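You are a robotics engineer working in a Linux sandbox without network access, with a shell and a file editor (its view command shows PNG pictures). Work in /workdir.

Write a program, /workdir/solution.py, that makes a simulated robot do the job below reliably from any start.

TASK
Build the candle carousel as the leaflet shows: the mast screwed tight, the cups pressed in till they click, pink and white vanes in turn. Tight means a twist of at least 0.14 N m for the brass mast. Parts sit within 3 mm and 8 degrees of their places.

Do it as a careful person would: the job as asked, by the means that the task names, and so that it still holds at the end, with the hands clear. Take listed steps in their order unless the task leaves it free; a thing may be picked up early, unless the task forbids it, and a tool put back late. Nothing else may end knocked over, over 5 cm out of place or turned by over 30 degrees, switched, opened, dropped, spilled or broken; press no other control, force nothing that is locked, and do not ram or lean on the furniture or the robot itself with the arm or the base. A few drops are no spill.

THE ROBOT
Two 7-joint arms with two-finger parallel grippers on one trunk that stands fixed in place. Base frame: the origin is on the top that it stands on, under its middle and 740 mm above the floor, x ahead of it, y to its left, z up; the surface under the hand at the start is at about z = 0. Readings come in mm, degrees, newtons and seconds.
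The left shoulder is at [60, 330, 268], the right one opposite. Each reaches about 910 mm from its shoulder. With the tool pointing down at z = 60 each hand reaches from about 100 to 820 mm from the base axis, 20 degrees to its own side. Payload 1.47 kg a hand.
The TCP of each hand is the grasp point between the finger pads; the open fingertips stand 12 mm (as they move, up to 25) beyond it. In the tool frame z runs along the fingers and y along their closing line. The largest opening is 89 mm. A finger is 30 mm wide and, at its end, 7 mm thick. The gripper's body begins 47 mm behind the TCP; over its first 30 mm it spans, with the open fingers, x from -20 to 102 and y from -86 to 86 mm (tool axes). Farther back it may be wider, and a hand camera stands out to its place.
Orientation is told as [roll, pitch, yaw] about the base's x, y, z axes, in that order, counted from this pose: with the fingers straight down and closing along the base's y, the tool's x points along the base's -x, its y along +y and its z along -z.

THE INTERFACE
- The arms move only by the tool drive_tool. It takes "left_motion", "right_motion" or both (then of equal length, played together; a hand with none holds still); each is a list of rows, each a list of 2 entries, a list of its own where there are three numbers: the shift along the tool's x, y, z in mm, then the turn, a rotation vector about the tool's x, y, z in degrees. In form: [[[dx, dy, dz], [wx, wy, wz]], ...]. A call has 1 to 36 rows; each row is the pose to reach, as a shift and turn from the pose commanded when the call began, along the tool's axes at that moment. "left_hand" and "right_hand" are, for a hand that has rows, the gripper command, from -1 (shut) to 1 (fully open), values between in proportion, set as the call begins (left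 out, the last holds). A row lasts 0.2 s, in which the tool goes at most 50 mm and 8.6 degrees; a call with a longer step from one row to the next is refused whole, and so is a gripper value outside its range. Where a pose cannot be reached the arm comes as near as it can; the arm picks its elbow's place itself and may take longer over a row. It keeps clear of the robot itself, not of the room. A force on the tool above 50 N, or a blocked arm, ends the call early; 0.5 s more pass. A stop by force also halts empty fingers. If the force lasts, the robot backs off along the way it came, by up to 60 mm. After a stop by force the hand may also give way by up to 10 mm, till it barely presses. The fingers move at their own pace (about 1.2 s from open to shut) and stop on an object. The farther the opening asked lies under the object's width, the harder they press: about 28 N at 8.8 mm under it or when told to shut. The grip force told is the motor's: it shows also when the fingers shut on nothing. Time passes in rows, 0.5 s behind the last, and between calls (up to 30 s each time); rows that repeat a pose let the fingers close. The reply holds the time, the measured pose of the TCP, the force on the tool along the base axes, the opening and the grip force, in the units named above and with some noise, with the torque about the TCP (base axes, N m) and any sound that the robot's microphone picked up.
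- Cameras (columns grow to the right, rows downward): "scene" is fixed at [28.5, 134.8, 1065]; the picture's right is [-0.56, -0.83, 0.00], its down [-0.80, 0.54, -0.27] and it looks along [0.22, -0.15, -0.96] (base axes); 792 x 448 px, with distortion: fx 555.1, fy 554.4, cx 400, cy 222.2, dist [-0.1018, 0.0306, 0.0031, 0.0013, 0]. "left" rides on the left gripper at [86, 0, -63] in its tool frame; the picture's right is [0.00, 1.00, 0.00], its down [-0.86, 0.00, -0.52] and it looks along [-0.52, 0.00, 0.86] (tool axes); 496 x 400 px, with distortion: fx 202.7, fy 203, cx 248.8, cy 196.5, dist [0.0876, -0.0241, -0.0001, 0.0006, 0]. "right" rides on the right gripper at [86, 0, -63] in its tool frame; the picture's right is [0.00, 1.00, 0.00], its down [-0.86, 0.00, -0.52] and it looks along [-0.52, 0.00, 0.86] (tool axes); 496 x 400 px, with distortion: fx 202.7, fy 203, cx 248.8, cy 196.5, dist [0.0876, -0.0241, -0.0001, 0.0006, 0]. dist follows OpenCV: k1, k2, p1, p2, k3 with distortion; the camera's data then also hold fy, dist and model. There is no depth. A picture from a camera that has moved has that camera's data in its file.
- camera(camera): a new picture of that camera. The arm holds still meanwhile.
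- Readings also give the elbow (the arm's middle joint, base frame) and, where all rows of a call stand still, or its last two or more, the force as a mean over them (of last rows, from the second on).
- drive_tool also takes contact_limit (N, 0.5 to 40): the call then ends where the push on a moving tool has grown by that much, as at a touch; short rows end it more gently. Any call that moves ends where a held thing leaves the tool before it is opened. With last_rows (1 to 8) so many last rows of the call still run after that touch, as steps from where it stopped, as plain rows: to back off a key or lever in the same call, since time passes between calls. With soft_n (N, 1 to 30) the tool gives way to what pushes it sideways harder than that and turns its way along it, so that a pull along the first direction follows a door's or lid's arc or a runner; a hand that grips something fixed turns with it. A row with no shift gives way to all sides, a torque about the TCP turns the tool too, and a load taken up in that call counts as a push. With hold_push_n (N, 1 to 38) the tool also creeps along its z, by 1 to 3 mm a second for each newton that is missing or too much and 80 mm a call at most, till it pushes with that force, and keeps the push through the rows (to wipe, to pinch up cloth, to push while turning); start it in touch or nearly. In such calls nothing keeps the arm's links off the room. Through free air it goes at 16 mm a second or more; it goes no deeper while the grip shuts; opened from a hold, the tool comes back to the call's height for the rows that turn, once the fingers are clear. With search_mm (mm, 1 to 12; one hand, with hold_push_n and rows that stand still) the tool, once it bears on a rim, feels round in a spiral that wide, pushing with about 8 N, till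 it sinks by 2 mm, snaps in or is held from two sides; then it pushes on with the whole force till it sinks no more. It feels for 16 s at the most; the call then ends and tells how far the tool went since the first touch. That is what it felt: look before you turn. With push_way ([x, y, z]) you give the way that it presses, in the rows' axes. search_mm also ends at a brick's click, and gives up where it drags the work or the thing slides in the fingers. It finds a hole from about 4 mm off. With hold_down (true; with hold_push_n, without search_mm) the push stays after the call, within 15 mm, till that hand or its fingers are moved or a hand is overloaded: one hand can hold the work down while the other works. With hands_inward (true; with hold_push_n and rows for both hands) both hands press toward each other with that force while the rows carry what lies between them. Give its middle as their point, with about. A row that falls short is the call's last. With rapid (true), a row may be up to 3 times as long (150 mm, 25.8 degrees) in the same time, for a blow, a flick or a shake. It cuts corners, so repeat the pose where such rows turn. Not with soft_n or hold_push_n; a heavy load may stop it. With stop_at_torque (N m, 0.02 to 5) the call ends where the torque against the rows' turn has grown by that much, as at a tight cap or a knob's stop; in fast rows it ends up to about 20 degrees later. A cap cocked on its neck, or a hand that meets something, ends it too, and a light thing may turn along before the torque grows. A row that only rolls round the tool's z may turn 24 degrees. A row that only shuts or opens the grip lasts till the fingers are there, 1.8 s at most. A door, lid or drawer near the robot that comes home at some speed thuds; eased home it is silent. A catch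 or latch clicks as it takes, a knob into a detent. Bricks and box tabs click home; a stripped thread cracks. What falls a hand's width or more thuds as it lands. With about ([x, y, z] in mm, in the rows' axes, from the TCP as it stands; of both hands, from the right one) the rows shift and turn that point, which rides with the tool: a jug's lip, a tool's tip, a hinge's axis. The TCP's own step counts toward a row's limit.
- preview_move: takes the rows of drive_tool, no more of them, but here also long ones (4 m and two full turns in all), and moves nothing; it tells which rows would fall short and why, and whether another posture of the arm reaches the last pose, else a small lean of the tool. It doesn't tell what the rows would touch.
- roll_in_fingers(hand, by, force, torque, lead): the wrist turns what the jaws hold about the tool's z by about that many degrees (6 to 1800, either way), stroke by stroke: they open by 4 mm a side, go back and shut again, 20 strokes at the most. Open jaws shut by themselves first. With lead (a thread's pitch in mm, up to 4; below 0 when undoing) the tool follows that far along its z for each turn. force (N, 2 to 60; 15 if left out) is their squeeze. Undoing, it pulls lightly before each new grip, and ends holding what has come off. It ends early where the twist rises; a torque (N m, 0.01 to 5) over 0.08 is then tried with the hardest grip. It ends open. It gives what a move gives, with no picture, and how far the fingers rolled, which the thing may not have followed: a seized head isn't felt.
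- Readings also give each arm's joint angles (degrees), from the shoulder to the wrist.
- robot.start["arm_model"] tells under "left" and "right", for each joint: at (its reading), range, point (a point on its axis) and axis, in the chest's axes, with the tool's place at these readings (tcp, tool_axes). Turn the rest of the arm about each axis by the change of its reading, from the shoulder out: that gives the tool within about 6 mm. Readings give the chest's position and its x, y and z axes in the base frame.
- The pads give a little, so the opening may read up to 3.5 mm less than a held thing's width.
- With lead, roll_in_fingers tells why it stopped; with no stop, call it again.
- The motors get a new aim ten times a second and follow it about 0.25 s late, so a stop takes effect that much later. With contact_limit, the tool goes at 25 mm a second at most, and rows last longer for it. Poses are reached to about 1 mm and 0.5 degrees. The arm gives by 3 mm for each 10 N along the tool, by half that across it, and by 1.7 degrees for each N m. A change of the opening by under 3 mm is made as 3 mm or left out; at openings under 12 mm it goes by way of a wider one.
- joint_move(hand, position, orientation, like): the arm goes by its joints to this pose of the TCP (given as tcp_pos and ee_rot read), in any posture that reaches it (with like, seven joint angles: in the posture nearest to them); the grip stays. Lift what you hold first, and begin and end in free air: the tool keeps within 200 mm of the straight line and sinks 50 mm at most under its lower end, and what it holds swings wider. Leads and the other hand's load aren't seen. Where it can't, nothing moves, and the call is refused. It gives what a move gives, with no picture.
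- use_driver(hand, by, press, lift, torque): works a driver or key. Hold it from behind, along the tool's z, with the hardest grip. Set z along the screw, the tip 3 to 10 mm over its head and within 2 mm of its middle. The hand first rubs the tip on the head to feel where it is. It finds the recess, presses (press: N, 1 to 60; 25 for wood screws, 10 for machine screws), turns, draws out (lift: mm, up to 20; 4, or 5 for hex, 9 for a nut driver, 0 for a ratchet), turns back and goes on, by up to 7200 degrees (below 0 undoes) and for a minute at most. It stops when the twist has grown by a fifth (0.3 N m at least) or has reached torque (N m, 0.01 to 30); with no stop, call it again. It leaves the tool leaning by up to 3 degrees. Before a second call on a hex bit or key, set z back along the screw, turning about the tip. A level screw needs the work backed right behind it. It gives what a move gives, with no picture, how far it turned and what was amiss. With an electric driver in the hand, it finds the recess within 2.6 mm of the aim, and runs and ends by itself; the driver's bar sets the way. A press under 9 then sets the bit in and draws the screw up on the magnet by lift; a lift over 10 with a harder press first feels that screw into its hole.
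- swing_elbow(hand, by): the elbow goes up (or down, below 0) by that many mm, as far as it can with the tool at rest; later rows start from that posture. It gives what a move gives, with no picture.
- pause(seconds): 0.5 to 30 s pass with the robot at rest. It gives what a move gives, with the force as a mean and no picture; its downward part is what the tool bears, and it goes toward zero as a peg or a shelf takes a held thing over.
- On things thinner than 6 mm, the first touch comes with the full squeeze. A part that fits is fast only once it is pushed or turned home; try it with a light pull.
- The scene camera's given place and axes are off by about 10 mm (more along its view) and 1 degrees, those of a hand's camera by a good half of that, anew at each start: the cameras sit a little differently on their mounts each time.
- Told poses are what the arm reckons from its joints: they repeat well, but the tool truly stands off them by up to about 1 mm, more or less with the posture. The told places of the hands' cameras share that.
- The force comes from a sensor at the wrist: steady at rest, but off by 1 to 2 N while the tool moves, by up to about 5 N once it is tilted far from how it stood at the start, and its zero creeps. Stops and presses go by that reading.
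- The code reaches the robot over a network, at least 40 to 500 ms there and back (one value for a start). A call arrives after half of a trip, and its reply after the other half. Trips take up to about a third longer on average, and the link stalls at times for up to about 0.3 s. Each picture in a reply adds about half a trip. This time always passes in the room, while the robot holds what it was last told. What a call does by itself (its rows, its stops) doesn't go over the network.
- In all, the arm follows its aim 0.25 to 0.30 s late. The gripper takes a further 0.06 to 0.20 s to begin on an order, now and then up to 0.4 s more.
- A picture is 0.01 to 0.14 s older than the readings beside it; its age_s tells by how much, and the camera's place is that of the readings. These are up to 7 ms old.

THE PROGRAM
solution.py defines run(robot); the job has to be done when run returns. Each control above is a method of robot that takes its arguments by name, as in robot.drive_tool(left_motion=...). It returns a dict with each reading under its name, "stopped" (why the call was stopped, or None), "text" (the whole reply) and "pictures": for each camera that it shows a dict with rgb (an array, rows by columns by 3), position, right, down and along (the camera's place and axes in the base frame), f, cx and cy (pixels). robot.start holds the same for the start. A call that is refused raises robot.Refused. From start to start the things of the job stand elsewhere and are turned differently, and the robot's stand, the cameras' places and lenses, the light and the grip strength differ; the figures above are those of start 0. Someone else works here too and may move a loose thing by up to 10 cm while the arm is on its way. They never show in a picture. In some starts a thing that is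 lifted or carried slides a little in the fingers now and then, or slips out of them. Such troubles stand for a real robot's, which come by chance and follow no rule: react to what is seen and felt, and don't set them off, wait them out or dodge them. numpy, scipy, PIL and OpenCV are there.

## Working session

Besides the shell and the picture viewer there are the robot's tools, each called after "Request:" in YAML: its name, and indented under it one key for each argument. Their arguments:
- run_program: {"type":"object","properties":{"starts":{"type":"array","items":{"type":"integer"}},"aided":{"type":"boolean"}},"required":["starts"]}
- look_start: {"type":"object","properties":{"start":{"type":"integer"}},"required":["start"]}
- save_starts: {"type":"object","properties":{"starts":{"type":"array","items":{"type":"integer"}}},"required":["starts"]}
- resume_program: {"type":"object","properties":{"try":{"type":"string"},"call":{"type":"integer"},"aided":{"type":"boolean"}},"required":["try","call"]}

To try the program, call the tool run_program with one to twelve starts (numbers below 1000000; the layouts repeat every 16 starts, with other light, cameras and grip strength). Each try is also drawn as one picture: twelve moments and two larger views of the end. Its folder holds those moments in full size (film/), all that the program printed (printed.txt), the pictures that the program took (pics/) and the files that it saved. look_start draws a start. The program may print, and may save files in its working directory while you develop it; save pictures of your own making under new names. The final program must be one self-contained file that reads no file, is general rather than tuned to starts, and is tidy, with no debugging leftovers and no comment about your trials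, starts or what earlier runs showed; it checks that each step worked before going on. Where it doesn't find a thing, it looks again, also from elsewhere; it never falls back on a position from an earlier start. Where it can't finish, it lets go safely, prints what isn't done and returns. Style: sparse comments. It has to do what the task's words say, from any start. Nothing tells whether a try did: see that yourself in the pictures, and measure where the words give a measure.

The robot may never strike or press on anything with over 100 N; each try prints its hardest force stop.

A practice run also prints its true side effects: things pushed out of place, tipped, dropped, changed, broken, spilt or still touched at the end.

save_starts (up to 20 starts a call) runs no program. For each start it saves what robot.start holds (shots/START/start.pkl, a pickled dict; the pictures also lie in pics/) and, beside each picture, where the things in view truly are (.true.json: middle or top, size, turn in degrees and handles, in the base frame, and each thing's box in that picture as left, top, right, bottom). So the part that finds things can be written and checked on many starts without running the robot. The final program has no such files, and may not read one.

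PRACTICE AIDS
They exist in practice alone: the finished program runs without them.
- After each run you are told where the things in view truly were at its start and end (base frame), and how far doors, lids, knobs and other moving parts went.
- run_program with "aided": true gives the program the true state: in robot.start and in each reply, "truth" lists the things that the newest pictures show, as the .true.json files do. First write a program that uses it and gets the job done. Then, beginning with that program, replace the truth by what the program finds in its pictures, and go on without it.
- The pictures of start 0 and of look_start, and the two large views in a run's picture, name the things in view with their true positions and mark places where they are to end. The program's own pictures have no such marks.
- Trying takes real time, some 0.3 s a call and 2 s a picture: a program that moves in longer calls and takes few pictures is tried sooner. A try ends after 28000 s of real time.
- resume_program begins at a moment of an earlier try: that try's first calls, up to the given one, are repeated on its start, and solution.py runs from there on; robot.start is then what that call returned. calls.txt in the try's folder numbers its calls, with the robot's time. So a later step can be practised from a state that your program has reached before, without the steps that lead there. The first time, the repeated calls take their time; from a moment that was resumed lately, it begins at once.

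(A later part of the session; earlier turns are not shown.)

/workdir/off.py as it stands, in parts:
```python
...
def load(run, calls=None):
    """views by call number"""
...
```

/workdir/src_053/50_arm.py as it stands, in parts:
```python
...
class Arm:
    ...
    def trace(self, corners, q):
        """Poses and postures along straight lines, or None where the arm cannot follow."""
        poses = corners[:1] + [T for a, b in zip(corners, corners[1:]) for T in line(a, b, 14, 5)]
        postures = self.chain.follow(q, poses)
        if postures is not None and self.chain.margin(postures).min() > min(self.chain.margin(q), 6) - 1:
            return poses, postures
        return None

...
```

```bash
cd /workdir && python - <<'E'
import glob,re
for f in sorted(glob.glob('runs/04[2-9]*/trace.txt')+glob.glob('runs/05[0-3]*/trace.txt')):
    kind=''; n=0
    for l in open(f):
        if l.startswith('# '): n=l.split()[1]
        if l.startswith('>> take'): kind=l.split('@')[0][8:]
        m=re.match(r'\s+grip \[(.*?)\] \[(.*?)\] chg ([\d.]+)/([\d.]+) q([\d.]+)(?: TRUE \[(.*?)\] t(\d+))?',l)
        if m:
            err=[float(x) for x in m[6].split()] if m[6] else None
            if float(m[3])>3.5 or err and max(map(abs,err))>3.5: print(f[5:17],n,kind,' '.join(l.split())[5:])
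E
python - <<'E'
import pickle
L=pickle.load(open('/workdir/runs/054_start36/log.pkl','rb'))['log']
print([ (k,v) for k,v in L[81][2].items() if not k.startswith(('left','right','chest','truth'))])
E
grep -h "search_" runs/05*/trace.txt | sed -E 's/.* g [0-9.]+//' | sed -E 's/\[.*\]//' | sort | uniq -c
```

```text
042_start10/ 78 mast [-1.7 0.6 -3. ] [-0. 1.9 -0. ] chg 2.7/1.8 q0.75 TRUE [-0.1 -0.2 3.8] t0 y136
042_start10/ 80 mast [-1.7 0.1 -5.9] [-0. 1.9 -0. ] chg 2.9/0.0 q0.77 TRUE [ 0.1 -0.6 6.1] t2 y136
042_start10/ 360 candle [0.1 0.3 1.2] [-0. -0.1 0. ] chg 1.6/0.0 q0.60 TRUE [ 1. -0.3 -5.8] t0 y-88
042_start10/ 362 candle [0.1 0.2 1.9] [-0. -0.1 0. ] chg 0.8/0.0 q0.56 TRUE [ 0.6 -0.4 -6.8] t1 y-162
042_start10/ 364 candle [0.1 0.3 0.5] [-0. -0.1 0. ] chg 1.4/0.0 q0.50 TRUE [ 0.9 -1.2 -5.2] t0 y-162
042_start10/ 405 candle [ 0.2 -0.2 1.6] [0. 0. 0.] chg 2.1/0.0 q0.46 TRUE [-0.5 -0.5 -6.6] t0 y-88
042_start10/ 408 candle [ 0.2 -0.3 1.4] [0. 0. 0.] chg 0.3/0.0 q0.33 TRUE [ 0.2 0. -5.9] t1 y91
042_start10/ 410 candle [ 0.2 -0.5 2.1] [ 0. 0. -0.] chg 0.8/0.0 q0.34 TRUE [ 1.2 -0.4 -6. ] t0 y91
042_start10/ 419 candle [ 0.2 -0.7 2.5] [0. 0. 0.] chg 0.5/0.0 q0.34 TRUE [ 1.1 -0.6 -7.2] t0 y92
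042_start10/ 428 candle [ 0.2 -0.9 2.5] [0. 0. 0.] chg 0.3/0.0 q0.38 TRUE [ 0.8 -0.6 -6.9] t0 y92
042_start10/ 437 candle [ 0.2 -1. 2.3] [0. 0. 0.] chg 0.2/0.0 q0.36 TRUE [ 0.5 -0.5 -6.8] t1 y91
042_start10/ 446 candle [ 0.2 -0.8 2.8] [0. 0. 0.] chg 0.5/0.0 q0.38 TRUE [ 1. -0.5 -6.8] t1 y92
042_start10/ 455 candle [ 4.1 -0.8 -0.3] [0. 0. 0.] chg 3.9/0.0 q0.48 TRUE [-2.3 -3.8 -4.1] t1 y92
042_start10/ 464 candle [ 4.1 -0.7 0.1] [0. 0. 0.] chg 0.4/0.0 q0.42 TRUE [-1.6 -4. -3.9] t1 y92
042_start10/ 473 candle [ 4.1 -0.6 -0.2] [0. 0. 0.] chg 0.2/0.0 q0.46 TRUE [-1.9 -3.5 -4.3] t1 y91
042_start10/ 482 candle [ 4.1 -0.4 -0.2] [0. 0. 0.] chg 0.2/0.0 q0.43 TRUE [-1.7 -3.3 -3.8] t1 y92
042_start10/ 517 candle [0.3 0. 2.2] [-0. 0.3 -0. ] chg 2.3/0.0 q0.36 TRUE [-0.1 -0.6 -6.8] t1 y-88
042_start10/ 523 candle [ 0.3 -0. 3.5] [-0. 0.3 -0. ] chg 1.3/0.0 q0.38 TRUE [-0.7 -1.4 -8.1] t0 y-50
042_start10/ 525 candle [ 0.3 -0.3 3.1] [-0. 0.3 -0. ] chg 0.5/0.0 q0.45 TRUE [-0.5 -1.3 -7. ] t0 y-50
042_start10/ 569 candle [-0.6 -0.1 0.2] [ 0. -0.2 -0. ] chg 0.5/0.0 q0.56 TRUE [ 1.1 -0.5 -3.8] t3 y-150
042_start10/ 571 candle [-0.6 0. -0. ] [ 0. -0.2 -0. ] chg 0.3/0.0 q0.55 TRUE [ 0.8 -0.5 -3.8] t3 y-150
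042_start10/ 580 candle [-0.6 0. -0.1] [-0. -0.2 0. ] chg 0.1/0.0 q0.53 TRUE [ 0.8 0.2 -4.1] t3 y-150
042_start10/ 589 candle [-0.6 -0.1 1.1] [-0. -0.2 0. ] chg 1.3/0.0 q0.55 TRUE [ 0.6 0.3 -5.2] t3 y-149
042_start11/ 472 candle [ 0.2 -0.1 1.2] [0. 0.2 0. ] chg 1.2/0.0 q0.38 TRUE [ 0.2 -0.1 -5.4] t1 y-86
042_start11/ 474 candle [ 0.2 -0.1 2.3] [0. 0.2 0. ] chg 1.1/0.0 q0.33 TRUE [ 0.2 0.2 -6.3] t1 y-101
042_start11/ 476 candle [0.2 0.4 2.7] [0. 0.2 0. ] chg 0.6/0.0 q0.38 TRUE [-0.5 0.3 -6.9] t1 y-101
042_start11/ 511 candle [0.2 0.1 0.9] [0. 0.3 0. ] chg 0.5/0.0 q0.46 TRUE [ 0.1 -0.7 -5.3] t0 y-87
042_start11/ 519 candle [0.2 0.3 1.2] [0. 0.3 0. ] chg 0.5/0.0 q0.49 TRUE [ 0.1 -0.1 -4.6] t0 y110
042_start11/ 521 candle [0.2 0.5 0.8] [-0. 0.3 -0. ] chg 0.5/0.0 q0.44 TRUE [ 0.5 0. -5.4] t0 y111
042_start11/ 556 candle [-0.2 0.1 -0.2] [0. 0.2 0. ] chg 0.2/0.0 q0.39 TRUE [ 0.2 -0. -4.6] t1 y-86
042_start11/ 560 candle [-0.2 0.2 -0.1] [-0. 0.2 -0. ] chg 0.2/0.0 q0.43 TRUE [-0.4 -0.5 -4.5] t1 y-14
042_start11/ 562 candle [-0.2 0.1 0.1] [-0. 0.2 -0. ] chg 0.1/0.0 q0.44 TRUE [-0.2 -0.4 -4.8] t1 y-14
042_start11/ 599 candle [0.2 0.1 0.6] [-0. 0.3 -0. ] chg 0.4/0.0 q0.39 TRUE [ 0.6 0.4 -4.9] t1 y-86
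042_start11/ 604 candle [0.2 0. 0.8] [-0. 0.3 -0. ] chg 0.2/0.0 q0.50 TRUE [ 0.2 -0.7 -5. ] t1 y-14
042_start11/ 606 candle [ 0.2 -0.1 0.2] [-0. 0.3 -0. ] chg 0.7/0.0 q0.48 TRUE [ 0.1 -0.6 -4.1] t1 y-14
042_start8/t 700 candle [ 0.2 -0.3 0.7] [-0. 0.2 -0. ] chg 0.8/0.0 q0.62 TRUE [ 0.5 -0.3 -5. ] t1 y-89
042_start8/t 704 candle [ 0.2 0.1 -0.6] [-0. 0.2 -0. ] chg 1.4/0.0 q0.55 TRUE [-0.4 0.2 -4.2] t0 y150
042_start8/t 706 candle [0.2 0.2 0.2] [-0. 0.2 -0. ] chg 0.8/0.0 q0.57 TRUE [-0.5 0.4 -4.4] t0 y150
042_start8/t 742 candle [-0.1 -0.2 0.4] [ 0. -0.1 -0. ] chg 0.3/0.0 q0.71 TRUE [ 1.1 -0.4 -4.3] t0 y-89
042_start8/t 749 candle [-0.1 0.6 1.4] [ 0. -0.1 -0. ] chg 1.3/0.0 q0.62 TRUE [ 0.5 -0.3 -5.1] t0 y20
042_start8/t 751 candle [-0.1 0.9 1.2] [ 0. -0.1 -0. ] chg 0.3/0.0 q0.63 TRUE [ 0.9 0.7 -5.4] t0 y20
042_start8/t 788 candle [-0. -0.3 0.5] [0. 0.4 0. ] chg 0.3/0.0 q0.73 TRUE [ 0.5 -0.4 -5. ] t0 y-89
042_start8/t 790 candle [-0. -0.3 -0.4] [0. 0.4 0. ] chg 0.9/0.0 q0.70 TRUE [-0.4 -1. -3.9] t0 y-161
042_start8/t 792 candle [-0. -0.3 -0.4] [0. 0.4 0. ] chg 0.0/0.0 q0.56 TRUE [-0.2 -1.3 -4.2] t0 y-161
042_start8/t 801 candle [-0. 0. -0.2] [0. 0.4 0. ] chg 0.4/0.0 q0.66 TRUE [ 0.2 -0.7 -4.4] t0 y-161
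042_start8/t 810 candle [-0. 0.2 -0.2] [0. 0.4 0. ] chg 0.1/0.0 q0.54 TRUE [ 0.1 -1.3 -4.1] t0 y-161
042_start8/t 819 candle [-0. 0. -0.7] [0. 0.4 0. ] chg 0.5/0.0 q0.59 TRUE [-0.1 -1.1 -3.9] t0 y-161
042_start8/t 828 candle [-0. -0.1 -0.1] [0. 0.4 0. ] chg 0.7/0.0 q0.54 TRUE [-0.5 -0.5 -4.4] t0 y-161
042_start8/t 837 candle [-0. 0. -0.3] [0. 0.4 0. ] chg 0.3/0.0 q0.64 TRUE [-0.5 -0.7 -4.3] t1 y-161
042_start8/t 871 candle [-0.4 0.2 -0.2] [-0. 0.2 -0. ] chg 0.3/0.0 q0.61 TRUE [ 1.1 -0.2 -5.2] t1 y-88
042_start8/t 877 candle [-0.4 0.5 0.2] [-0. 0.2 -0. ] chg 0.5/0.0 q0.66 TRUE [ 1.4 0.2 -4.5] t1 y-43
042_start8/t 879 candle [-0.4 0.6 -0.1] [-0. 0.2 -0. ] chg 0.3/0.0 q0.61 TRUE [ 1.2 0.6 -4.5] t1 y-43
042_start8/t 1087 pink vane [0.3 0.2 0.4] [-0. -0.1 0. ] chg 0.8/0.0 q0.66 TRUE [-1.4 -0.7 -3.9] t89 y123
042_start9/t 380 candle [-0.1 0.4 0.1] [ 0. -0.3 -0. ] chg 0.5/0.0 q0.59 TRUE [ 1.5 1. -3.7] t0 y-92
042_start9/t 386 candle [-0.1 0.9 -0.3] [ 0. -0.3 -0. ] chg 0.3/0.0 q0.46 TRUE [ 0. 1.6 -4. ] t0 y-29
042_start9/t 419 candle [ 0. -0.2 0.8] [-0. 0.2 -0. ] chg 0.6/0.0 q0.55 TRUE [ 0.8 -0.3 -5.7] t0 y-92
042_start9/t 426 candle [ 0. -0.3 -0.3] [-0. 0.2 -0. ] chg 1.0/0.0 q0.56 TRUE [ 0.1 -0.7 -4.3] t1 y106
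042_start9/t 438 candle [ 0. -0.6 -0.7] [-0. 0.2 -0. ] chg 0.3/0.0 q0.55 TRUE [-0.5 -1.1 -3.8] t0 y101
042_start9/t 471 candle [-0.4 0. 0.2] [-0. 0.2 -0. ] chg 0.9/0.0 q0.57 TRUE [ 0.4 -0.7 -5.9] t0 y-91
042_start9/t 476 candle [-0.4 0.2 0.6] [0. 0.2 0. ] chg 0.4/0.0 q0.51 TRUE [ 0.5 0.4 -5.7] t0 y-82
042_start9/t 478 candle [-0.4 0.3 0.8] [0. 0.2 0. ] chg 0.2/0.0 q0.53 TRUE [-0. -0.5 -6. ] t0 y-82
042_start9/t 514 candle [ 0. -0.1 0.5] [0. 0. 0.] chg 0.5/0.0 q0.57 TRUE [ 0.5 -0.1 -4.8] t0 y-92
042_start9/t 516 candle [ 0. -0.1 0.3] [0. 0. 0.] chg 0.1/0.0 q0.51 TRUE [ 0.5 0.7 -4.7] t0 y-63
042_start9/t 518 candle [ 0. -0.4 -0.1] [ 0. 0. -0.] chg 0.5/0.0 q0.51 TRUE [-0.1 0.2 -4.2] t1 y-63
042_start9/t 608 white vane [ 1.3 0.3 -3.5] [0. 0. 0.] chg 3.7/0.0 q0.12 TRUE [-2.2 0.7 1. ] t54 y167
042_start9/t 870 white vane [ 1.3 -0.3 -6.1] [ 0. -0.2 -0. ] chg 3.7/0.0 q0.39 TRUE [ 2.8 -1.6 1.6] t61 y22
042_start9/t 902 white vane [-5.6 -0.1 2.8] [0. 3.1 0.3] chg 3.3/0.0 q0.04 TRUE [ 1.6 2.5 -4.3] t2 y75
043_start11/ 81 white vane [ 0.2 -0. -0.1] [0. 0.1 0. ] chg 0.0/0.0 q0.06 TRUE [ 6.9 -3. 12.6] t123 y168
043_start15/ 95 pink vane [ 1.7 -0. -1.1] [ 0. -0.3 0. ] chg 0.0/0.0 q0.02 TRUE [3.1 1.4 5.2] t31 y154
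043_start2/t 82 pink vane [ 0.4 0. -0.1] [-0. -0.1 -0. ] chg 0.0/0.0 q0.05 TRUE [-1.5 -3.7 12.9] t134 y101
045_start12/ 421 candle [-0.1 -0.1 0.5] [0. 0.1 0. ] chg 0.6/0.0 q0.48 TRUE [-0.2 -0.3 -4.7] t0 y-89
045_start12/ 423 candle [-0.1 -0. 0.4] [0. 0.1 0. ] chg 0.1/0.0 q0.42 TRUE [-0.1 0. -5.5] t0 y-55
045_start12/ 425 candle [-0.1 0. 0.3] [0. 0.1 0. ] chg 0.2/0.0 q0.42 TRUE [-0.8 0.1 -5.1] t0 y-54
045_start12/ 460 candle [0.1 0.2 0.9] [-0. 0. -0.] chg 0.7/0.0 q0.55 TRUE [-0.1 0.4 -4.7] t0 y-90
045_start12/ 463 candle [0.1 0.3 2. ] [-0. 0. -0.] chg 1.1/0.0 q0.37 TRUE [ 0.1 0.5 -6.1] t0 y122
045_start12/ 465 candle [0.1 0.4 2.5] [-0. 0. -0.] chg 0.5/0.0 q0.39 TRUE [ 0.5 0.4 -6.8] t0 y122
045_start12/ 498 candle [0.2 0.1 0.9] [-0. -0.1 0. ] chg 0.6/0.0 q0.56 TRUE [-0.3 0.1 -5.5] t1 y-90
045_start12/ 503 candle [0.2 0.1 0.9] [ 0. -0.1 -0. ] chg 0.0/0.0 q0.45 TRUE [-0. -0.3 -5. ] t0 y-66
045_start12/ 505 candle [0.2 0.2 0.5] [ 0. -0.1 -0. ] chg 0.3/0.0 q0.50 TRUE [ 0.1 -0.1 -4.8] t0 y-66
045_start12/ 543 candle [0. 0.1 2.9] [-0. 0.1 -0. ] chg 2.8/0.0 q0.44 TRUE [ 0.7 0.5 -6.7] t0 y-89
045_start12/ 546 candle [ 0. -0.4 2.7] [0. 0.1 0. ] chg 0.6/0.0 q0.36 TRUE [-1.6 0.3 -7. ] t1 y37
045_start12/ 548 candle [ 0. -0.7 3.3] [0. 0.1 0. ] chg 0.7/0.0 q0.39 TRUE [-1.9 0.2 -7.5] t1 y37
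045_start12/ 557 candle [ 0. -0.8 3.4] [0. 0.1 0. ] chg 0.1/0.0 q0.45 TRUE [-1.9 0.6 -7.3] t0 y37
045_start13/ 314 cup [-0.3 -0.3 -3.7] [ 0. 0. -0.] chg 3.9/0.0 q0.74 TRUE [-1.3 0.7 -1. ] t0 y-78
045_start14/ 61 mast [ 0.7 0. -3.4] [0. 0.1 0. ] chg 1.3/0.0 q0.79 TRUE [ 0.6 -0.2 3.9] t0 y-164
045_start14/ 346 candle [0. 0.1 0.7] [-0. 0. 0.] chg 0.7/0.0 q0.45 TRUE [ 0.4 0.2 -5.1] t0 y-88
045_start14/ 349 candle [0. 0. 1.3] [ 0. 0. -0.] chg 0.6/0.0 q0.46 TRUE [ 0.2 -0.2 -5.7] t0 y45
045_start14/ 351 candle [0. 0.2 1.7] [ 0. 0. -0.] chg 0.4/0.0 q0.37 TRUE [ 0.7 0. -5.7] t0 y45
045_start14/ 383 candle [0.4 0. 0.4] [ 0. 0. -0.] chg 0.8/0.0 q0.56 TRUE [ 0.2 -0.4 -5.3] t1 y-88
045_start14/ 387 candle [ 0.4 0.1 -1.1] [0. 0. 0.] chg 1.4/0.0 q0.47 TRUE [-0. -0.6 -5. ] t0 y-46
045_start14/ 389 candle [ 0.4 0.1 -1. ] [0. 0. 0.] chg 0.1/0.0 q0.46 TRUE [-0.1 -0. -4.6] t0 y-46
045_start14/ 434 candle [-0.3 0.3 1.7] [-0. 0.1 -0. ] chg 1.4/0.0 q0.65 TRUE [ 1. -0.9 -5.8] t0 y-88
045_start14/ 437 candle [-0.3 -0.7 1.1] [-0. 0.1 -0. ] chg 1.2/0.0 q0.58 TRUE [ 0.2 0.3 -5.5] t0 y68
045_start14/ 439 candle [-0.3 -1. 1.4] [-0. 0.1 -0. ] chg 0.4/0.0 q0.54 TRUE [ 0.3 0.5 -5.6] t0 y68
045_start14/ 476 candle [0.4 0.6 0.7] [ 0. -0.2 -0. ] chg 0.9/0.0 q0.57 TRUE [ 1. -0.7 -5. ] t1 y-89
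045_start14/ 481 candle [0.4 0.2 1.9] [ 0. -0.2 -0. ] chg 1.3/0.0 q0.52 TRUE [-0.3 -0.7 -6.6] t1 y-141
045_start14/ 483 candle [0.4 0.2 1.6] [ 0. -0.2 -0. ] chg 0.3/0.0 q0.53 TRUE [-0.6 -0.9 -6.1] t1 y-142
045_start14/ 612 pink vane [ 0.8 0.2 -3.1] [-0. -0.2 0. ] chg 3.8/0.0 q0.74 TRUE [ 2.1 -0.9 0.5] t59 y17
045_start14/ 638 pink vane [2.6 0.3 1.3] [ 0.1 -4.9 0.1] chg 3.7/5.7 q0.45 TRUE [-1.1 -0.1 -1.4] t5 y-167
045_start14/ 940 pink vane [-0.6 0.5 2.8] [0. 0.6 0.2] chg 4.0/2.1 q0.44 TRUE [ 0.2 0.5 -1.7] t2 y71
045_start15/ 358 candle [-0.3 0.3 0.9] [-0. -0.4 0. ] chg 0.6/0.0 q0.40 TRUE [ 0.6 -0.6 -4.5] t1 y-86
045_start15/ 363 candle [-0.3 0.6 0.8] [-0. -0.4 0. ] chg 0.3/0.0 q0.53 TRUE [ 0.5 -1.3 -5.1] t1 y-68
045_start15/ 365 candle [-0.3 0.8 1.1] [-0. -0.4 0. ] chg 0.3/0.0 q0.52 TRUE [ 0.5 -1.4 -4.6] t1 y-68
045_start15/ 402 candle [-0. -0.2 0.4] [-0. -0.1 0. ] chg 0.2/0.0 q0.53 TRUE [-0.3 0.3 -4.4] t1 y-86
045_start15/ 404 candle [-0. -0.2 1.9] [-0. -0.1 0. ] chg 1.5/0.0 q0.38 TRUE [-0.7 0.7 -5.9] t0 y-145
045_start15/ 406 candle [-0. -0.2 2.6] [ 0. -0.1 -0. ] chg 0.7/0.0 q0.35 TRUE [-0.8 0.7 -6.6] t1 y-145
045_start15/ 443 candle [ 0. -0.6 2.2] [-0. -0. 0.] chg 3.3/0.0 q0.47 TRUE [-1.3 -0.7 -6.2] t0 y-75
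045_start15/ 445 candle [ 0. -0.8 0.9] [-0. -0. 0.] chg 1.3/0.0 q0.40 TRUE [-1.1 -0.7 -5.6] t0 y-75
045_start15/ 479 candle [ 0.4 -0.2 1.9] [-0. 0.4 -0. ] chg 1.8/0.0 q0.45 TRUE [-0.2 0.1 -6.3] t1 y-86
045_start15/ 482 candle [ 0.4 -0. 2.4] [-0. 0.4 -0. ] chg 0.6/0.0 q0.37 TRUE [ 0.2 -0.3 -6.5] t1 y59
045_start15/ 484 candle [0.4 0. 1. ] [-0. 0.4 -0. ] chg 1.4/0.0 q0.37 TRUE [ 0.4 -0. -5.3] t0 y59
045_start15/ 493 candle [0.4 0.1 2. ] [-0. 0.4 -0. ] chg 1.0/0.0 q0.39 TRUE [ 0.1 0.1 -6.5] t0 y59
045_start15/ 972 pink vane [-0.1 -0. 0. ] [0. 0.1 0. ] chg 0.0/0.0 q0.07 TRUE [ 4.4 -3.9 13.3] t123 y147
045_start15/ 1043 pink vane [-0.4 -0.5 2. ] [ 0. -0.1 0. ] chg 1.9/0.0 q0.70 TRUE [-1. 2.5 -6. ] t90 y6
049_start16/ 345 candle [0.1 0.1 1.3] [ 0. -0.3 -0. ] chg 0.6/0.0 q0.36 TRUE [-0.5 0.1 -5.6] t1 y-92
049_start16/ 355 candle [ 0.1 -0.4 1.2] [ 0. -0.3 -0. ] chg 0.5/0.0 q0.58 TRUE [-0.3 0.5 -5.1] t0 y-179
049_start16/ 357 candle [ 0.1 -0.4 1.1] [ 0. -0.3 -0. ] chg 0.2/0.0 q0.53 TRUE [-0.7 0.1 -4.6] t0 y-179
049_start16/ 400 candle [0.3 0.2 1.5] [-0. 0.1 -0. ] chg 1.5/0.0 q0.51 TRUE [-0.1 -0.1 -5.6] t0 y-92
049_start16/ 404 candle [0.3 0.3 0.9] [-0. 0.1 -0. ] chg 0.6/0.0 q0.49 TRUE [ 0.4 -0.1 -4.9] t1 y-98
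049_start16/ 406 candle [ 0.3 -0.2 2.1] [-0. 0.1 -0. ] chg 1.2/0.0 q0.57 TRUE [ 0.2 -0.3 -6.5] t1 y-98
049_start16/ 451 candle [-0.3 -0.1 0.6] [0. 0.2 0. ] chg 1.3/0.0 q0.46 TRUE [-0.4 -0.8 -5.5] t1 y-92
049_start16/ 454 candle [-0.3 -0.2 0.6] [0. 0.2 0. ] chg 0.1/0.0 q0.48 TRUE [-0.5 -1.2 -6.3] t0 y-86
049_start16/ 456 candle [-0.3 -0.2 0.7] [0. 0.2 0. ] chg 0.1/0.0 q0.51 TRUE [-0.6 -0.2 -6.2] t0 y-87
049_start16/ 490 candle [ 0.1 -0.2 2.4] [ 0. -0. -0.] chg 2.1/0.0 q0.46 TRUE [-0.2 -0.6 -6.7] t0 y-92
049_start16/ 493 candle [0.1 0. 2.2] [ 0. -0. -0.] chg 0.3/0.0 q0.58 TRUE [-0.6 -0.4 -6.1] t0 y-9
049_start16/ 495 candle [0.1 0. 1.4] [ 0. -0. -0.] chg 0.8/0.0 q0.55 TRUE [ 0. 0.2 -6.2] t0 y-10
049_start17/ 635 candle [ 0.4 -0.5 0.1] [0. 0.1 0. ] chg 0.5/0.0 q0.34 TRUE [-0.1 -1.6 -4.2] t1 y-89
049_start17/ 637 candle [0.4 0. 1. ] [0. 0.1 0. ] chg 1.0/0.0 q0.36 TRUE [ 0. -1.2 -5.1] t0 y-63
049_start17/ 639 candle [ 0.4 -0.2 1.1] [0. 0.1 0. ] chg 0.2/0.0 q0.37 TRUE [ 0.3 -0.7 -5.5] t1 y-63
049_start17/ 672 candle [ 0.3 0.2 -0.1] [-0. -0.1 0. ] chg 0.5/0.0 q0.47 TRUE [-0.3 -1.2 -5.6] t0 y-90
049_start17/ 676 candle [ 0.3 0.1 -0.2] [-0. -0.1 0. ] chg 0.1/0.0 q0.48 TRUE [-0.3 -0.8 -5.2] t0 y-111
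049_start17/ 678 candle [ 0.3 0.1 -0.3] [-0. -0.1 0. ] chg 0.1/0.0 q0.48 TRUE [-0.1 -1. -4.8] t0 y-111
049_start17/ 716 candle [ 0.4 -0. 2.5] [-0. -0. 0.] chg 2.1/0.0 q0.41 TRUE [ 1.3 -0.2 -6.7] t0 y-90
049_start17/ 722 candle [ 0.4 -0.4 1.5] [ 0. 0. -0.] chg 1.1/0.0 q0.42 TRUE [ 0.5 0.8 -5.4] t0 y11
049_start17/ 724 candle [ 0.4 -0.5 1.8] [ 0. 0. -0.] chg 0.3/0.0 q0.45 TRUE [ 1.3 1.1 -5.7] t0 y11
049_start17/ 767 candle [0. 0. 1.3] [-0. 0.1 -0. ] chg 1.1/0.0 q0.40 TRUE [-1.5 0.2 -5.3] t0 y-90
049_start17/ 773 candle [0. 0.1 2.8] [-0. 0.1 -0. ] chg 1.6/0.0 q0.48 TRUE [ 0.4 0.7 -6.1] t0 y106
049_start17/ 775 candle [0. 0.3 1.7] [-0. 0.1 -0. ] chg 1.2/0.0 q0.48 TRUE [-0.6 1. -6.1] t0 y106
049_start17/ 1199 pink vane [ 2.7 -0.2 -3.2] [0. 0.3 0.1] chg 4.3/0.0 q0.45 TRUE [ 0.3 -2.1 2.6] t3 y129
049_start28/ 398 candle [ 0.1 0.2 -2.2] [-0. -0.1 0. ] chg 0.5/0.0 q0.59 TRUE [ 2.2 1. -3.6] t3 y5
049_start28/ 432 candle [-0.4 0.2 2. ] [-0. -0.2 0. ] chg 2.1/0.0 q0.59 TRUE [-0.3 1. -6.1] t1 y-91
049_start28/ 437 candle [-0.5 0.3 2.4] [ 0. -0.2 -0. ] chg 0.4/0.0 q0.32 TRUE [ 0.2 -0.3 -7.3] t0 y5
049_start28/ 439 candle [-0.4 0.2 0.2] [ 0. -0.2 -0. ] chg 2.2/0.0 q0.39 TRUE [ 0.9 -0.2 -5.3] t0 y5
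049_start28/ 474 candle [ 0.6 -0.1 0.6] [0. 0. 0.] chg 0.8/0.0 q0.56 TRUE [ 0.4 0.3 -5.8] t1 y-91
049_start28/ 479 candle [ 0.5 -0.3 -1.5] [0. 0. 0.] chg 0.3/0.0 q0.49 TRUE [ 0.4 -0.2 -3.9] t0 y95
049_start28/ 519 candle [ 0.2 -0.2 1.3] [0. 0.1 0. ] chg 1.2/0.0 q0.61 TRUE [-0.1 -0.3 -6.2] t1 y-90
049_start28/ 521 candle [ 0.2 -0.1 1. ] [0. 0.1 0. ] chg 0.4/0.0 q0.54 TRUE [ 0.3 0.8 -4.8] t1 y-91
049_start28/ 523 candle [ 0.2 -0.1 1. ] [0. 0.1 0. ] chg 0.0/0.0 q0.58 TRUE [ 0.8 0.1 -4.7] t1 y-91
049_start28/ 565 hub [-0.6 -0. -2.3] [-0. 0.1 0. ] chg 3.6/0.0 q0.55 TRUE [0.9 0.6 1. ] t2 y82
049_start28/ 598 white vane [-5.6 -0.7 -2.8] [ 0. 9.2 -0. ] chg 6.9/9.4 q0.68 TRUE [ 0.6 0.5 -1. ] t159 y-2
< truncated lines 151-185 >
...0 white vane [-19.9 -1.6 -11.6] [ 0.3 0. -0. ] chg 0.0/0.0 q0.00 TRUE [ -6.7 -21. -0.1] t2 y-104
052_start18/ 738 white vane [-19.9 -1.6 -11.6] [ 0.3 0. -0. ] chg 0.0/0.0 q0.00 TRUE [ -6.8 -20.8 0.2] t1 y-104
052_start18/ 746 white vane [-19.9 -1.6 -11.6] [ 0.3 0. -0. ] chg 0.0/0.0 q0.00 TRUE [ -7. -21.2 0.3] t1 y-104
052_start18/ 755 white vane [-19.9 -1.6 -11.6] [ 0.3 0. -0. ] chg 0.0/0.0 q0.00 TRUE [ -6.7 -20.8 -0.1] t1 y-104
052_start18/ 757 white vane [-19.9 -1.6 -11.6] [ 0.3 0. -0. ] chg 0.0/0.0 q0.00 TRUE [ -7.4 -21.3 0.7] t1 y-104
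052_start18/ 765 white vane [-19.9 -1.6 -11.6] [ 0.3 0. -0. ] chg 0.0/0.0 q0.00 TRUE [ -6.8 -20.1 -1.3] t4 y-104
052_start18/ 773 white vane [-19.9 -1.6 -11.6] [ 0.3 0. -0. ] chg 0.0/0.0 q0.00 TRUE [ -6.6 -19.2 -4.1] t8 y-104
052_start18/ 781 white vane [-19.9 -1.6 -11.6] [ 0.3 0. -0. ] chg 0.0/0.0 q0.00 TRUE [ -6.4 -19.4 -4.8] t8 y-104
052_start18/ 789 white vane [-19.9 -1.6 -11.6] [ 0.3 0. -0. ] chg 0.0/0.0 q0.00 TRUE [ -6.7 -19.3 -4.7] t8 y-104
052_start18/ 797 white vane [-19.9 -1.6 -11.6] [ 0.3 0. -0. ] chg 0.0/0.0 q0.00 TRUE [ -6.2 -19.2 -5. ] t8 y-104
052_start18/ 805 white vane [-19.9 -1.6 -11.6] [ 0.3 0. -0. ] chg 0.0/0.0 q0.00 TRUE [ -6.9 -19.5 -4.3] t8 y-104
052_start18/ 815 white vane [-19.9 -1.6 -11.6] [ 0.3 0. -0. ] chg 0.0/0.0 q0.00 TRUE [ -6.4 -19.2 -4.5] t8 y-104
052_start18/ 823 white vane [-19.9 -1.6 -11.6] [ 0.3 0. -0. ] chg 0.0/0.0 q0.00 TRUE [ -7. -18.9 -4.1] t8 y-105
052_start18/ 831 white vane [-19.9 -1.6 -11.6] [ 0.3 0. -0. ] chg 0.0/0.0 q0.00 TRUE [ -6.9 -18.9 -4.4] t8 y-105
052_start18/ 839 white vane [-19.9 -1.6 -11.6] [ 0.3 0. -0. ] chg 0.0/0.0 q0.00 TRUE [ -6.5 -18. -8. ] t12 y-104
052_start18/ 849 white vane [-19.9 -1.6 -11.6] [ 0.3 0. -0. ] chg 0.0/0.0 q0.00 TRUE [ -6.4 -18.6 -6.7] t9 y-104
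052_start18/ 858 white vane [-19.9 -1.6 -11.6] [ 0.3 0. -0. ] chg 0.0/0.0 q0.00 TRUE [ -5.1 -19.3 -7.3] t9 y-100
052_start18/ 860 white vane [-19.9 -1.6 -11.6] [ 0.3 0. -0. ] chg 0.0/0.0 q0.00 TRUE [ -5.3 -19.1 -7. ] t9 y-101
052_start18/ 868 white vane [-19.9 -1.6 -11.6] [ 0.3 0. -0. ] chg 0.0/0.0 q0.00 TRUE [ -5.8 -19.5 -6.9] t9 y-101
052_start18/ 876 white vane [-19.9 -1.6 -11.6] [ 0.3 0. -0. ] chg 0.0/0.0 q0.00 TRUE [ -5.3 -18.8 -7.5] t9 y-101
052_start18/ 884 white vane [-19.9 -1.6 -11.6] [ 0.3 0. -0. ] chg 0.0/0.0 q0.00 TRUE [ -5.8 -19.6 -6.1] t9 y-101
052_start18/ 892 white vane [-19.9 -1.6 -11.6] [ 0.3 0. -0. ] chg 0.0/0.0 q0.00 TRUE [ -5.1 -20. -6.7] t9 y-101
052_start18/ 900 white vane [-19.9 -1.6 -11.6] [ 0.3 0. -0. ] chg 0.0/0.0 q0.00 TRUE [ -5.8 -19.8 -6.5] t9 y-101
052_start18/ 908 white vane [-19.9 -1.6 -11.6] [ 0.3 0. -0. ] chg 0.0/0.0 q0.00 TRUE [ -5.3 -19.2 -7.3] t9 y-101
052_start18/ 916 white vane [-19.9 -1.6 -11.6] [ 0.3 0. -0. ] chg 0.0/0.0 q0.00 TRUE [ -6.2 -19. -6.8] t9 y-101
052_start18/ 924 white vane [-19.9 -1.6 -11.6] [ 0.3 0. -0. ] chg 0.0/0.0 q0.00 TRUE [ -5.4 -20. -6.9] t9 y-101
052_start18/ 932 white vane [-19.9 -1.6 -11.6] [ 0.3 0. -0. ] chg 0.0/0.0 q0.00 TRUE [ -5.3 -19. -7.3] t9 y-101
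052_start18/ 940 white vane [-19.9 -1.6 -11.6] [ 0.3 0. -0. ] chg 0.0/0.0 q0.00 TRUE [ -5.7 -19.6 -6.6] t9 y-101
052_start18/ 948 white vane [-19.9 -1.6 -11.6] [ 0.3 0. -0. ] chg 0.0/0.0 q0.00 TRUE [ -5.1 -19.6 -6.3] t9 y-101
052_start18/ 1368 pink vane [-0.2 0. 0.6] [ 0. -0.1 0. ] chg 0.0/0.0 q0.00 TRUE [-3. 0.3 7.9] t134 y103
052_start18/ 1591 pink vane [0.9 0. 3.4] [ 0.1 -1.9 0. ] chg 5.7/3.9 q0.65 TRUE [ 1.1 -0.5 -3.8] t2 y-33
052_start18/ 1593 pink vane [ 0.9 -0.1 3.4] [ 0.1 -1.9 0. ] chg 0.1/0.0 q0.64 TRUE [ 1.3 -0.6 -3.6] t1 y-33
052_start19/ 131 deck [-4.2 -0.1 -5. ] [ 0. -7.9 0. ] chg 6.0/3.8 q0.57 TRUE [-0.3 -0.3 -0.1] t5 y-166
052_start19/ 353 candle [-0.5 -0. 0. ] [-0. -0.4 0. ] chg 0.1/0.0 q0.51 TRUE [-1.8 0.6 -4.6] t1 y-92
052_start19/ 359 candle [-0.5 -0.1 -0.3] [-0. -0.4 0. ] chg 0.2/0.0 q0.57 TRUE [-0.1 1. -3.9] t1 y167
052_start19/ 397 candle [ 0.2 0.5 -1.1] [ 0. -0.1 -0. ] chg 0.9/0.0 q0.71 TRUE [-0.7 -0. -3.8] t1 y-92
052_start19/ 402 candle [0.2 0.6 1.8] [ 0. -0.1 -0. ] chg 2.9/0.0 q0.50 TRUE [ 1. -0.1 -5.2] t0 y141
052_start19/ 404 candle [0.2 0.8 2. ] [ 0. -0.1 -0. ] chg 0.3/0.0 q0.45 TRUE [ 1.2 0.3 -6.1] t0 y140
052_start19/ 444 candle [0.1 0.4 0.3] [0. 0.2 0. ] chg 0.5/0.0 q0.45 TRUE [ 0.1 0.5 -5.2] t1 y-92
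052_start19/ 446 candle [0.1 0.4 0.6] [-0. 0.2 -0. ] chg 0.3/0.0 q0.57 TRUE [-0.2 1. -5.1] t0 y-80
052_start19/ 448 candle [0.1 0.7 0.4] [-0. 0.2 -0. ] chg 0.3/0.0 q0.62 TRUE [-0.8 0.4 -4.2] t0 y-80
052_start19/ 483 candle [-0.2 0.5 -0.6] [0. 0. 0.] chg 0.5/0.0 q0.66 TRUE [-0.1 0.8 -4.2] t0 y-91
052_start19/ 485 candle [-0.2 -0.2 -0.5] [-0. 0. -0.] chg 0.8/0.0 q0.56 TRUE [-0.2 -0.6 -4.4] t1 y-45
052_start19/ 487 candle [-0.2 -0. -0.6] [-0. 0. -0.] chg 0.2/0.0 q0.56 TRUE [ 0.1 -0.4 -4.2] t0 y-45
052_start19/ 496 candle [-0.2 -0.1 -0.5] [-0. 0. -0.] chg 0.1/0.0 q0.47 TRUE [-0. -0.7 -4.3] t0 y-45
052_start20/ 393 cup [1.9 0.5 4.4] [ 0. 0.4 -0. ] chg 3.9/0.0 q0.43
052_start20/ 533 candle [-0.3 -0.2 0.2] [-0. 0. -0.] chg 0.5/0.0 q0.60 TRUE [ 0.1 0.2 -5.4] t0 y-90
052_start20/ 537 candle [-0.3 -0. -0.7] [-0. 0. 0.] chg 0.9/0.0 q0.62 TRUE [-0. 0.3 -5. ] t0 y-80
052_start20/ 539 candle [-0.3 -0.1 -0.7] [0. 0. 0.] chg 0.1/0.0 q0.58 TRUE [-0.3 0.2 -4.9] t0 y-80
052_start20/ 574 candle [-0.4 0.1 1. ] [-0. 0. -0.] chg 0.8/0.0 q0.61 TRUE [-0.7 -0.4 -5. ] t0 y-90
052_start20/ 576 candle [-0.4 -0.4 1.3] [ 0. 0. -0.] chg 0.5/0.0 q0.56 TRUE [ 0.5 0.4 -5.8] t0 y-123
052_start20/ 578 candle [-0.4 -0.3 1.1] [ 0. 0. -0.] chg 0.2/0.0 q0.54 TRUE [-0. 0.4 -5. ] t0 y-123
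052_start20/ 612 candle [ 0. -0.1 1. ] [-0. 0.1 -0. ] chg 0.6/0.0 q0.65 TRUE [ 0.3 0.2 -5.2] t1 y-90
052_start20/ 618 candle [ 0. -0.1 1.1] [-0. 0.1 -0. ] chg 0.2/0.0 q0.61 TRUE [-0.6 0.5 -4.8] t0 y57
052_start20/ 620 candle [ 0. -0.3 1.1] [0. 0.1 0. ] chg 0.2/0.0 q0.54 TRUE [-0.4 0.1 -5.3] t0 y57
052_start20/ 657 candle [ 0.6 -0. 1.6] [-0. 0. 0.] chg 1.3/0.0 q0.46 TRUE [ 0.1 -0.1 -5.8] t1 y-90
052_start20/ 659 candle [ 0.6 -0.2 2.5] [-0. 0. -0.] chg 0.9/0.0 q0.38 TRUE [ 0.5 -0.5 -6.7] t0 y-126
052_start20/ 661 candle [ 0.6 -0.2 2.8] [-0. 0. -0.] chg 0.3/0.0 q0.40 TRUE [ 0.4 -0.1 -6.7] t0 y-126
052_start20/ 670 candle [ 0.6 -0.2 3.3] [-0. 0. 0.] chg 0.5/0.0 q0.38 TRUE [ 0.1 -0.6 -7.5] t0 y-126
052_start21/ 319 cup [ 1.3 -0.1 3. ] [-0. 0. 0.] chg 3.7/0.0 q0.51
052_start21/ 358 candle [-0.1 -0.2 0.7] [0. 0.4 0. ] chg 1.1/0.0 q0.44 TRUE [ 0.2 0.3 -5.4] t1 y-91
052_start21/ 360 candle [-0.1 0.1 1.1] [0. 0.4 0. ] chg 0.5/0.0 q0.52 TRUE [ 0.3 0.4 -5.4] t0 y-128
052_start21/ 362 candle [-0.1 0.2 0.4] [0. 0.4 0. ] chg 0.7/0.0 q0.41 TRUE [ 0. 0.9 -4.5] t0 y-128
052_start21/ 394 candle [-0.2 -0.1 3.4] [-0. 0. 0.] chg 3.0/0.0 q0.54 TRUE [-0.4 1.4 -7.3] t1 y-91
052_start21/ 400 candle [-0.2 0.1 3. ] [ 0. 0. -0.] chg 0.4/0.0 q0.51 TRUE [ 1. -0.1 -7. ] t0 y133
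052_start21/ 402 candle [-0.2 0.2 2.8] [ 0. 0. -0.] chg 0.2/0.0 q0.51 TRUE [ 1.3 0.3 -6.5] t0 y134
052_start21/ 437 candle [ 0.2 -0.1 1.9] [-0. 0. -0.] chg 1.9/0.0 q0.59 TRUE [-0.7 0.2 -6.2] t1 y-91
052_start21/ 443 candle [ 0.2 -0.4 2.6] [-0. 0. -0.] chg 0.8/0.0 q0.58 TRUE [-0.5 0.4 -6.7] t1 y36
052_start21/ 445 candle [ 0.2 -0.6 2.4] [-0. 0. -0.] chg 0.2/0.0 q0.55 TRUE [-0.6 -0.2 -6.7] t1 y36
052_start21/ 487 candle [-0.3 0.1 -0.1] [-0. -0.1 0. ] chg 0.1/0.0 q0.55 TRUE [ 0.9 0.3 -3.6] t1 y-91
052_start21/ 490 candle [-0.3 -0.5 1. ] [-0. -0.1 0. ] chg 1.2/0.0 q0.53 TRUE [ 0.7 0.3 -4.8] t0 y-34
052_start21/ 492 candle [-0.3 -0.7 0.7] [-0. -0.1 0. ] chg 0.3/0.0 q0.53 TRUE [ 0.6 -1.1 -4.6] t0 y-34
052_start21/ 1006 pink vane [-5.8 0.3 3.6] [0.1 1.3 0.1] chg 5.2/0.0 q0.21 TRUE [ 0.5 4. -2.8] t3 y86
053_start22/ 345 candle [-0.4 -0. 0. ] [-0. 0.1 -0. ] chg 0.4/0.0 q0.58 TRUE [ 0.7 1.4 -5.6] t0 y-89
053_start22/ 352 candle [-0.4 0.1 -0.1] [-0. 0.1 -0. ] chg 0.2/0.0 q0.44 TRUE [ 0.4 0.4 -4.5] t0 y135
053_start22/ 354 candle [-0.4 0. -0.4] [-0. 0.1 -0. ] chg 0.4/0.0 q0.48 TRUE [-0.3 -0.2 -4.3] t0 y135
053_start22/ 386 candle [ 0.4 -0. 0.1] [0. 0.4 0. ] chg 0.2/0.0 q0.51 TRUE [ 0. 1. -5.] t1 y-89
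053_start22/ 390 candle [0.4 0.3 0.2] [-0. 0.4 -0. ] chg 0.3/0.0 q0.42 TRUE [ 0.4 1. -4.2] t0 y-94
053_start22/ 392 candle [0.4 0.3 0.4] [-0. 0.4 -0. ] chg 0.2/0.0 q0.45 TRUE [ 1. 1. -5.1] t0 y-95
053_start22/ 430 candle [-0.2 -0. 2.6] [0. 0.1 0. ] chg 2.7/0.0 q0.37 TRUE [ 0.3 -0.3 -6.8] t1 y-89
053_start22/ 432 candle [-0.2 -0.1 2. ] [-0. 0.1 -0. ] chg 0.6/0.0 q0.43 TRUE [-0.1 -0.9 -7. ] t1 y-97
053_start22/ 434 candle [-0.2 -0.6 1.4] [-0. 0.1 -0. ] chg 0.8/0.0 q0.47 TRUE [ 0.5 -0.8 -5.7] t1 y-97
053_start22/ 473 candle [-0.2 -0.2 2.4] [ 0. -0.3 -0. ] chg 2.6/0.0 q0.48 TRUE [ 0.7 -0.5 -6.4] t1 y-89
053_start22/ 482 candle [-0.2 -0.6 0.1] [-0. -0.3 0. ] chg 2.3/0.0 q0.58 TRUE [-1. -0.4 -4.6] t1 y118
053_start22/ 484 candle [-0.2 -0.5 0.1] [-0. -0.3 0. ] chg 0.1/0.0 q0.59 TRUE [-1.1 -0.1 -4.5] t1 y118
053_start22/ 920 white vane [ 1.4 0. -1.4] [0. 0.3 0. ] chg 0.0/0.0 q0.00 TRUE [-3.4 -0.4 14.6] t133 y78
053_start22/ 1034 white vane [-1.4 -0.2 -8.7] [-0.1 1.8 -0. ] chg 7.4/0.0 q0.59 TRUE [-1.6 1.9 3.1] t5 y-46
053_start23/ 176 mast [ 3.4 0.4 -0.4] [ 0. -1.8 -0. ] chg 3.4/1.9 q0.76 TRUE [-0.4 -0.7 4. ] t94 y10
053_start23/ 198 mast [3.1 0.2 2.8] [-0.2 -0.2 -0.1] chg 4.3/0.2 q0.43 TRUE [ 0.7 1.1 -1.6] t42 y-56
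053_start23/ 210 mast [ 3. 0.1 -1.5] [-0.2 -0.2 -0.1] chg 4.3/0.0 q0.77 TRUE [-0. 0.6 1.8] t1 y-179
053_start23/ 463 candle [-0.5 -0.1 1.4] [ 0. -0. -0.] chg 1.1/0.0 q0.42 TRUE [ 0.9 -0.4 -6.2] t1 y-84
053_start23/ 468 candle [-0.5 -0.1 0.1] [-0. -0. 0.] chg 1.4/0.0 q0.57 TRUE [-0.1 0.1 -3.7] t0 y33
053_start23/ 470 candle [-0.5 0.1 0.1] [-0. -0. 0.] chg 0.1/0.0 q0.46 TRUE [ 0.3 -0.1 -3.9] t0 y33
053_start23/ 516 candle [-0.2 0.2 0.7] [ 0. -0.1 -0. ] chg 1.2/0.0 q0.55 TRUE [-0.4 0.6 -4.2] t4 y121
053_start23/ 518 candle [-0.2 0.1 1.1] [ 0. -0.1 -0. ] chg 0.4/0.0 q0.60 TRUE [-1.1 0.6 -3.9] t4 y121
053_start23/ 527 candle [-0.2 0.2 1.1] [ 0. -0.1 -0. ] chg 0.1/0.0 q0.57 TRUE [-0.4 0.1 -4.6] t4 y121
053_start23/ 562 candle [0.4 0. 0.2] [-0. -0.1 0. ] chg 0.4/0.0 q0.53 TRUE [ 0.2 0.5 -3.8] t0 y-84
053_start23/ 566 candle [ 0.4 -0.2 2.2] [-0. -0.1 0. ] chg 2.5/0.0 q0.44 TRUE [ 1. 0.1 -5.8] t0 y-166
053_start23/ 598 candle [-0. -0.3 0.9] [-0. -0. -0.] chg 1.1/0.0 q0.41 TRUE [-0.1 0.4 -5.7] t0 y-84
053_start23/ 601 candle [-0. -0.1 -0.3] [ 0. -0. -0.] chg 1.2/0.0 q0.51 TRUE [ 0.7 -0.2 -4.9] t0 y127
053_start23/ 603 candle [-0. -0.1 -0.4] [ 0. -0. -0.] chg 0.1/0.0 q0.47 TRUE [ 0.2 0.3 -4.3] t0 y127
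053_start23/ 968 pink vane [ 4.6 0.4 -3.4] [-0. -3.4 0. ] chg 5.9/3.8 q0.65 TRUE [ 1.6 -2.6 2.3] t55 y-59
053_start23/ 1036 white vane [ 3.1 -0.2 -10.7] [-0. -0.1 0. ] chg 11.6/0.0 q0.41 TRUE [ 6.6 -2.9 3.9] t60 y14
053_start33/ 424 candle [ 0.3 -0.3 0.6] [-0. 0. 0.] chg 0.5/0.0 q0.58 TRUE [-0.2 -0.1 -4.6] t0 y-89
053_start33/ 428 candle [0.3 0.2 1. ] [-0. 0. -0.] chg 0.6/0.0 q0.57 TRUE [ 0.1 0.4 -5.4] t0 y-164
053_start33/ 430 candle [ 0.3 0.7 -0.2] [ 0. 0. -0.] chg 1.4/0.0 q0.64 TRUE [ 0.2 0.9 -4.3] t0 y-164
053_start33/ 464 candle [0.4 0. 0.5] [0. 0.1 0. ] chg 0.4/0.0 q0.58 TRUE [ 0.6 -0.3 -4.2] t4 y-49
053_start33/ 466 candle [ 0.4 -0.4 0.5] [0. 0.1 0. ] chg 0.4/0.0 q0.62 TRUE [ 0.9 -0.8 -4.2] t3 y-49
053_start33/ 475 candle [ 0.4 -0.2 0.8] [0. 0.1 0. ] chg 0.4/0.0 q0.60 TRUE [ 0.7 -0.5 -4.3] t3 y-49
053_start33/ 519 candle [-0.6 -0.1 0.7] [0. 0.1 0. ] chg 0.4/0.0 q0.44 TRUE [ 1.3 0. -5. ] t0 y-90
053_start33/ 522 candle [-0.6 0.1 1.2] [0. 0.1 0. ] chg 0.5/0.0 q0.48 TRUE [ 0.4 0.2 -5. ] t1 y114
053_start33/ 524 candle [-0.6 0.3 1. ] [0. 0.1 0. ] chg 0.3/0.0 q0.51 TRUE [ 0.8 0.1 -4.9] t0 y114
053_start33/ 558 candle [-0.1 0.1 3. ] [-0. -0.2 0. ] chg 2.8/0.0 q0.33 TRUE [ 0.2 -1. -7. ] t0 y-89
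053_start33/ 563 candle [-0.1 -0.1 0.9] [-0. -0.2 0. ] chg 2.1/0.0 q0.43 TRUE [ 0.4 -0.9 -5.3] t0 y-66
053_start33/ 565 candle [-0.1 -0.2 1. ] [-0. -0.2 0. ] chg 0.2/0.0 q0.41 TRUE [-0.3 -0.9 -5.6] t0 y-66
053_start61/ 432 candle [-0.4 -0.3 -0.4] [-0. -0.3 0. ] chg 0.3/0.0 q0.48 TRUE [-0.1 -0.8 -5. ] t1 y-98
053_start61/ 443 candle [-0.4 0.4 -0.6] [-0. -0.3 0. ] chg 0.2/0.0 q0.49 TRUE [-0.1 -0. -3.9] t0 y123
053_start61/ 484 candle [-0. -0.3 1.2] [0. 0.2 0. ] chg 1.3/0.0 q0.49 TRUE [ 0.2 -0.3 -5.9] t1 y-98
053_start61/ 486 candle [-0. -0.3 0.4] [0. 0.2 0. ] chg 0.8/0.0 q0.51 TRUE [-0.4 -0.5 -4.9] t0 y-147
053_start61/ 488 candle [-0. -0.3 -0.2] [-0. 0.2 -0. ] chg 0.6/0.0 q0.52 TRUE [ 0.6 -0.1 -4.3] t1 y-147
053_start61/ 521 candle [-0.2 -0.3 -0.3] [ 0. -0. -0.] chg 0.5/0.0 q0.47 TRUE [-0.1 -1.2 -4.3] t0 y-98
053_start61/ 530 candle [-0.2 0.4 0.4] [ 0. -0. -0.] chg 1.0/0.0 q0.50 TRUE [ 0.5 0. -4.4] t0 y91
053_start61/ 532 candle [-0.2 0.5 0.2] [-0. -0. -0.] chg 0.3/0.0 q0.37 TRUE [ 0.3 -0. -4.7] t0 y91
053_start61/ 570 candle [ 0.3 -0.3 -0.4] [-0. 0.2 -0. ] chg 0.4/0.0 q0.61 TRUE [ 0.5 -0.6 -4.7] t1 y-98
053_start61/ 572 candle [ 0.3 -0.1 0.5] [0. 0.2 0. ] chg 0.9/0.0 q0.54 TRUE [ 0.2 -0.3 -5.8] t0 y-62
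053_start61/ 574 candle [ 0.3 -0. 1. ] [0. 0.2 0. ] chg 0.6/0.0 q0.56 TRUE [-0. -0.5 -6.1] t1 y-61
[('stopped', None), ('time_s', 159.0), ('the left tool went since the first touch', [0.2, 0.2, -1.0]), ('pictures', {})]
      6  the left tool went since the first touch: 
     19  the left tool went since the first touch:  stopped in row 4 (left hand): it sank and bears again, or is
      1  the left tool went since the first touch: [-0.6, -1.7, -13.3 stopped in row 4 (left hand): it sank and bears again, or is
      1  the left tool went since the first touch: [-0.7, -0.1, -11.7 stopped in row 4 (left hand): it sank and bears again, or is
      1  the left tool went since the first touch: [-0.7, -0.3, -12.5 stopped in row 4 (left hand): it sank and bears again, or is
      2  the right tool went since the first touch: 
      1  the right tool went since the first touch: [-0.2, 0.4, -11.7 stopped in row 4 (right hand): it sank and bears again, or i
      1  the right tool went since the first touch: [-0.3, 0.0, -11.4 stopped in row 4 (right hand): it sank and bears again, or i
      1  the right tool went since the first touch: [-0.5, -2.6, -14. stopped in row 4 (right hand): it sank and bears again, or i
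      1  the right tool went since the first touch: [-1.1, 0.1, -13.1 stopped in row 4 (right hand): it sank and bears again, or i
      1  the right tool went since the first touch: [-1.6, -3.2, -15. stopped in row 4 (right hand): it sank and bears again, or i
      1  the right tool went since the first touch: [0.2, -2.8, -14.3 stopped in row 4 (right hand): it sank and bears again, or i
      1  the right tool went since the first touch: [2.0, -2.4, -37.0 stopped in row 4 (right hand): it sank and bears again, or i
      1  the right tool went since the first touch: [2.5, -0.5, -13.7 stopped in row 4 (right hand): it sank and bears again, or i
      1  the right tool went since the first touch: [2.6, -1.9, -37.5 stopped in row 4 (right hand): it sank and bears again, or i
```

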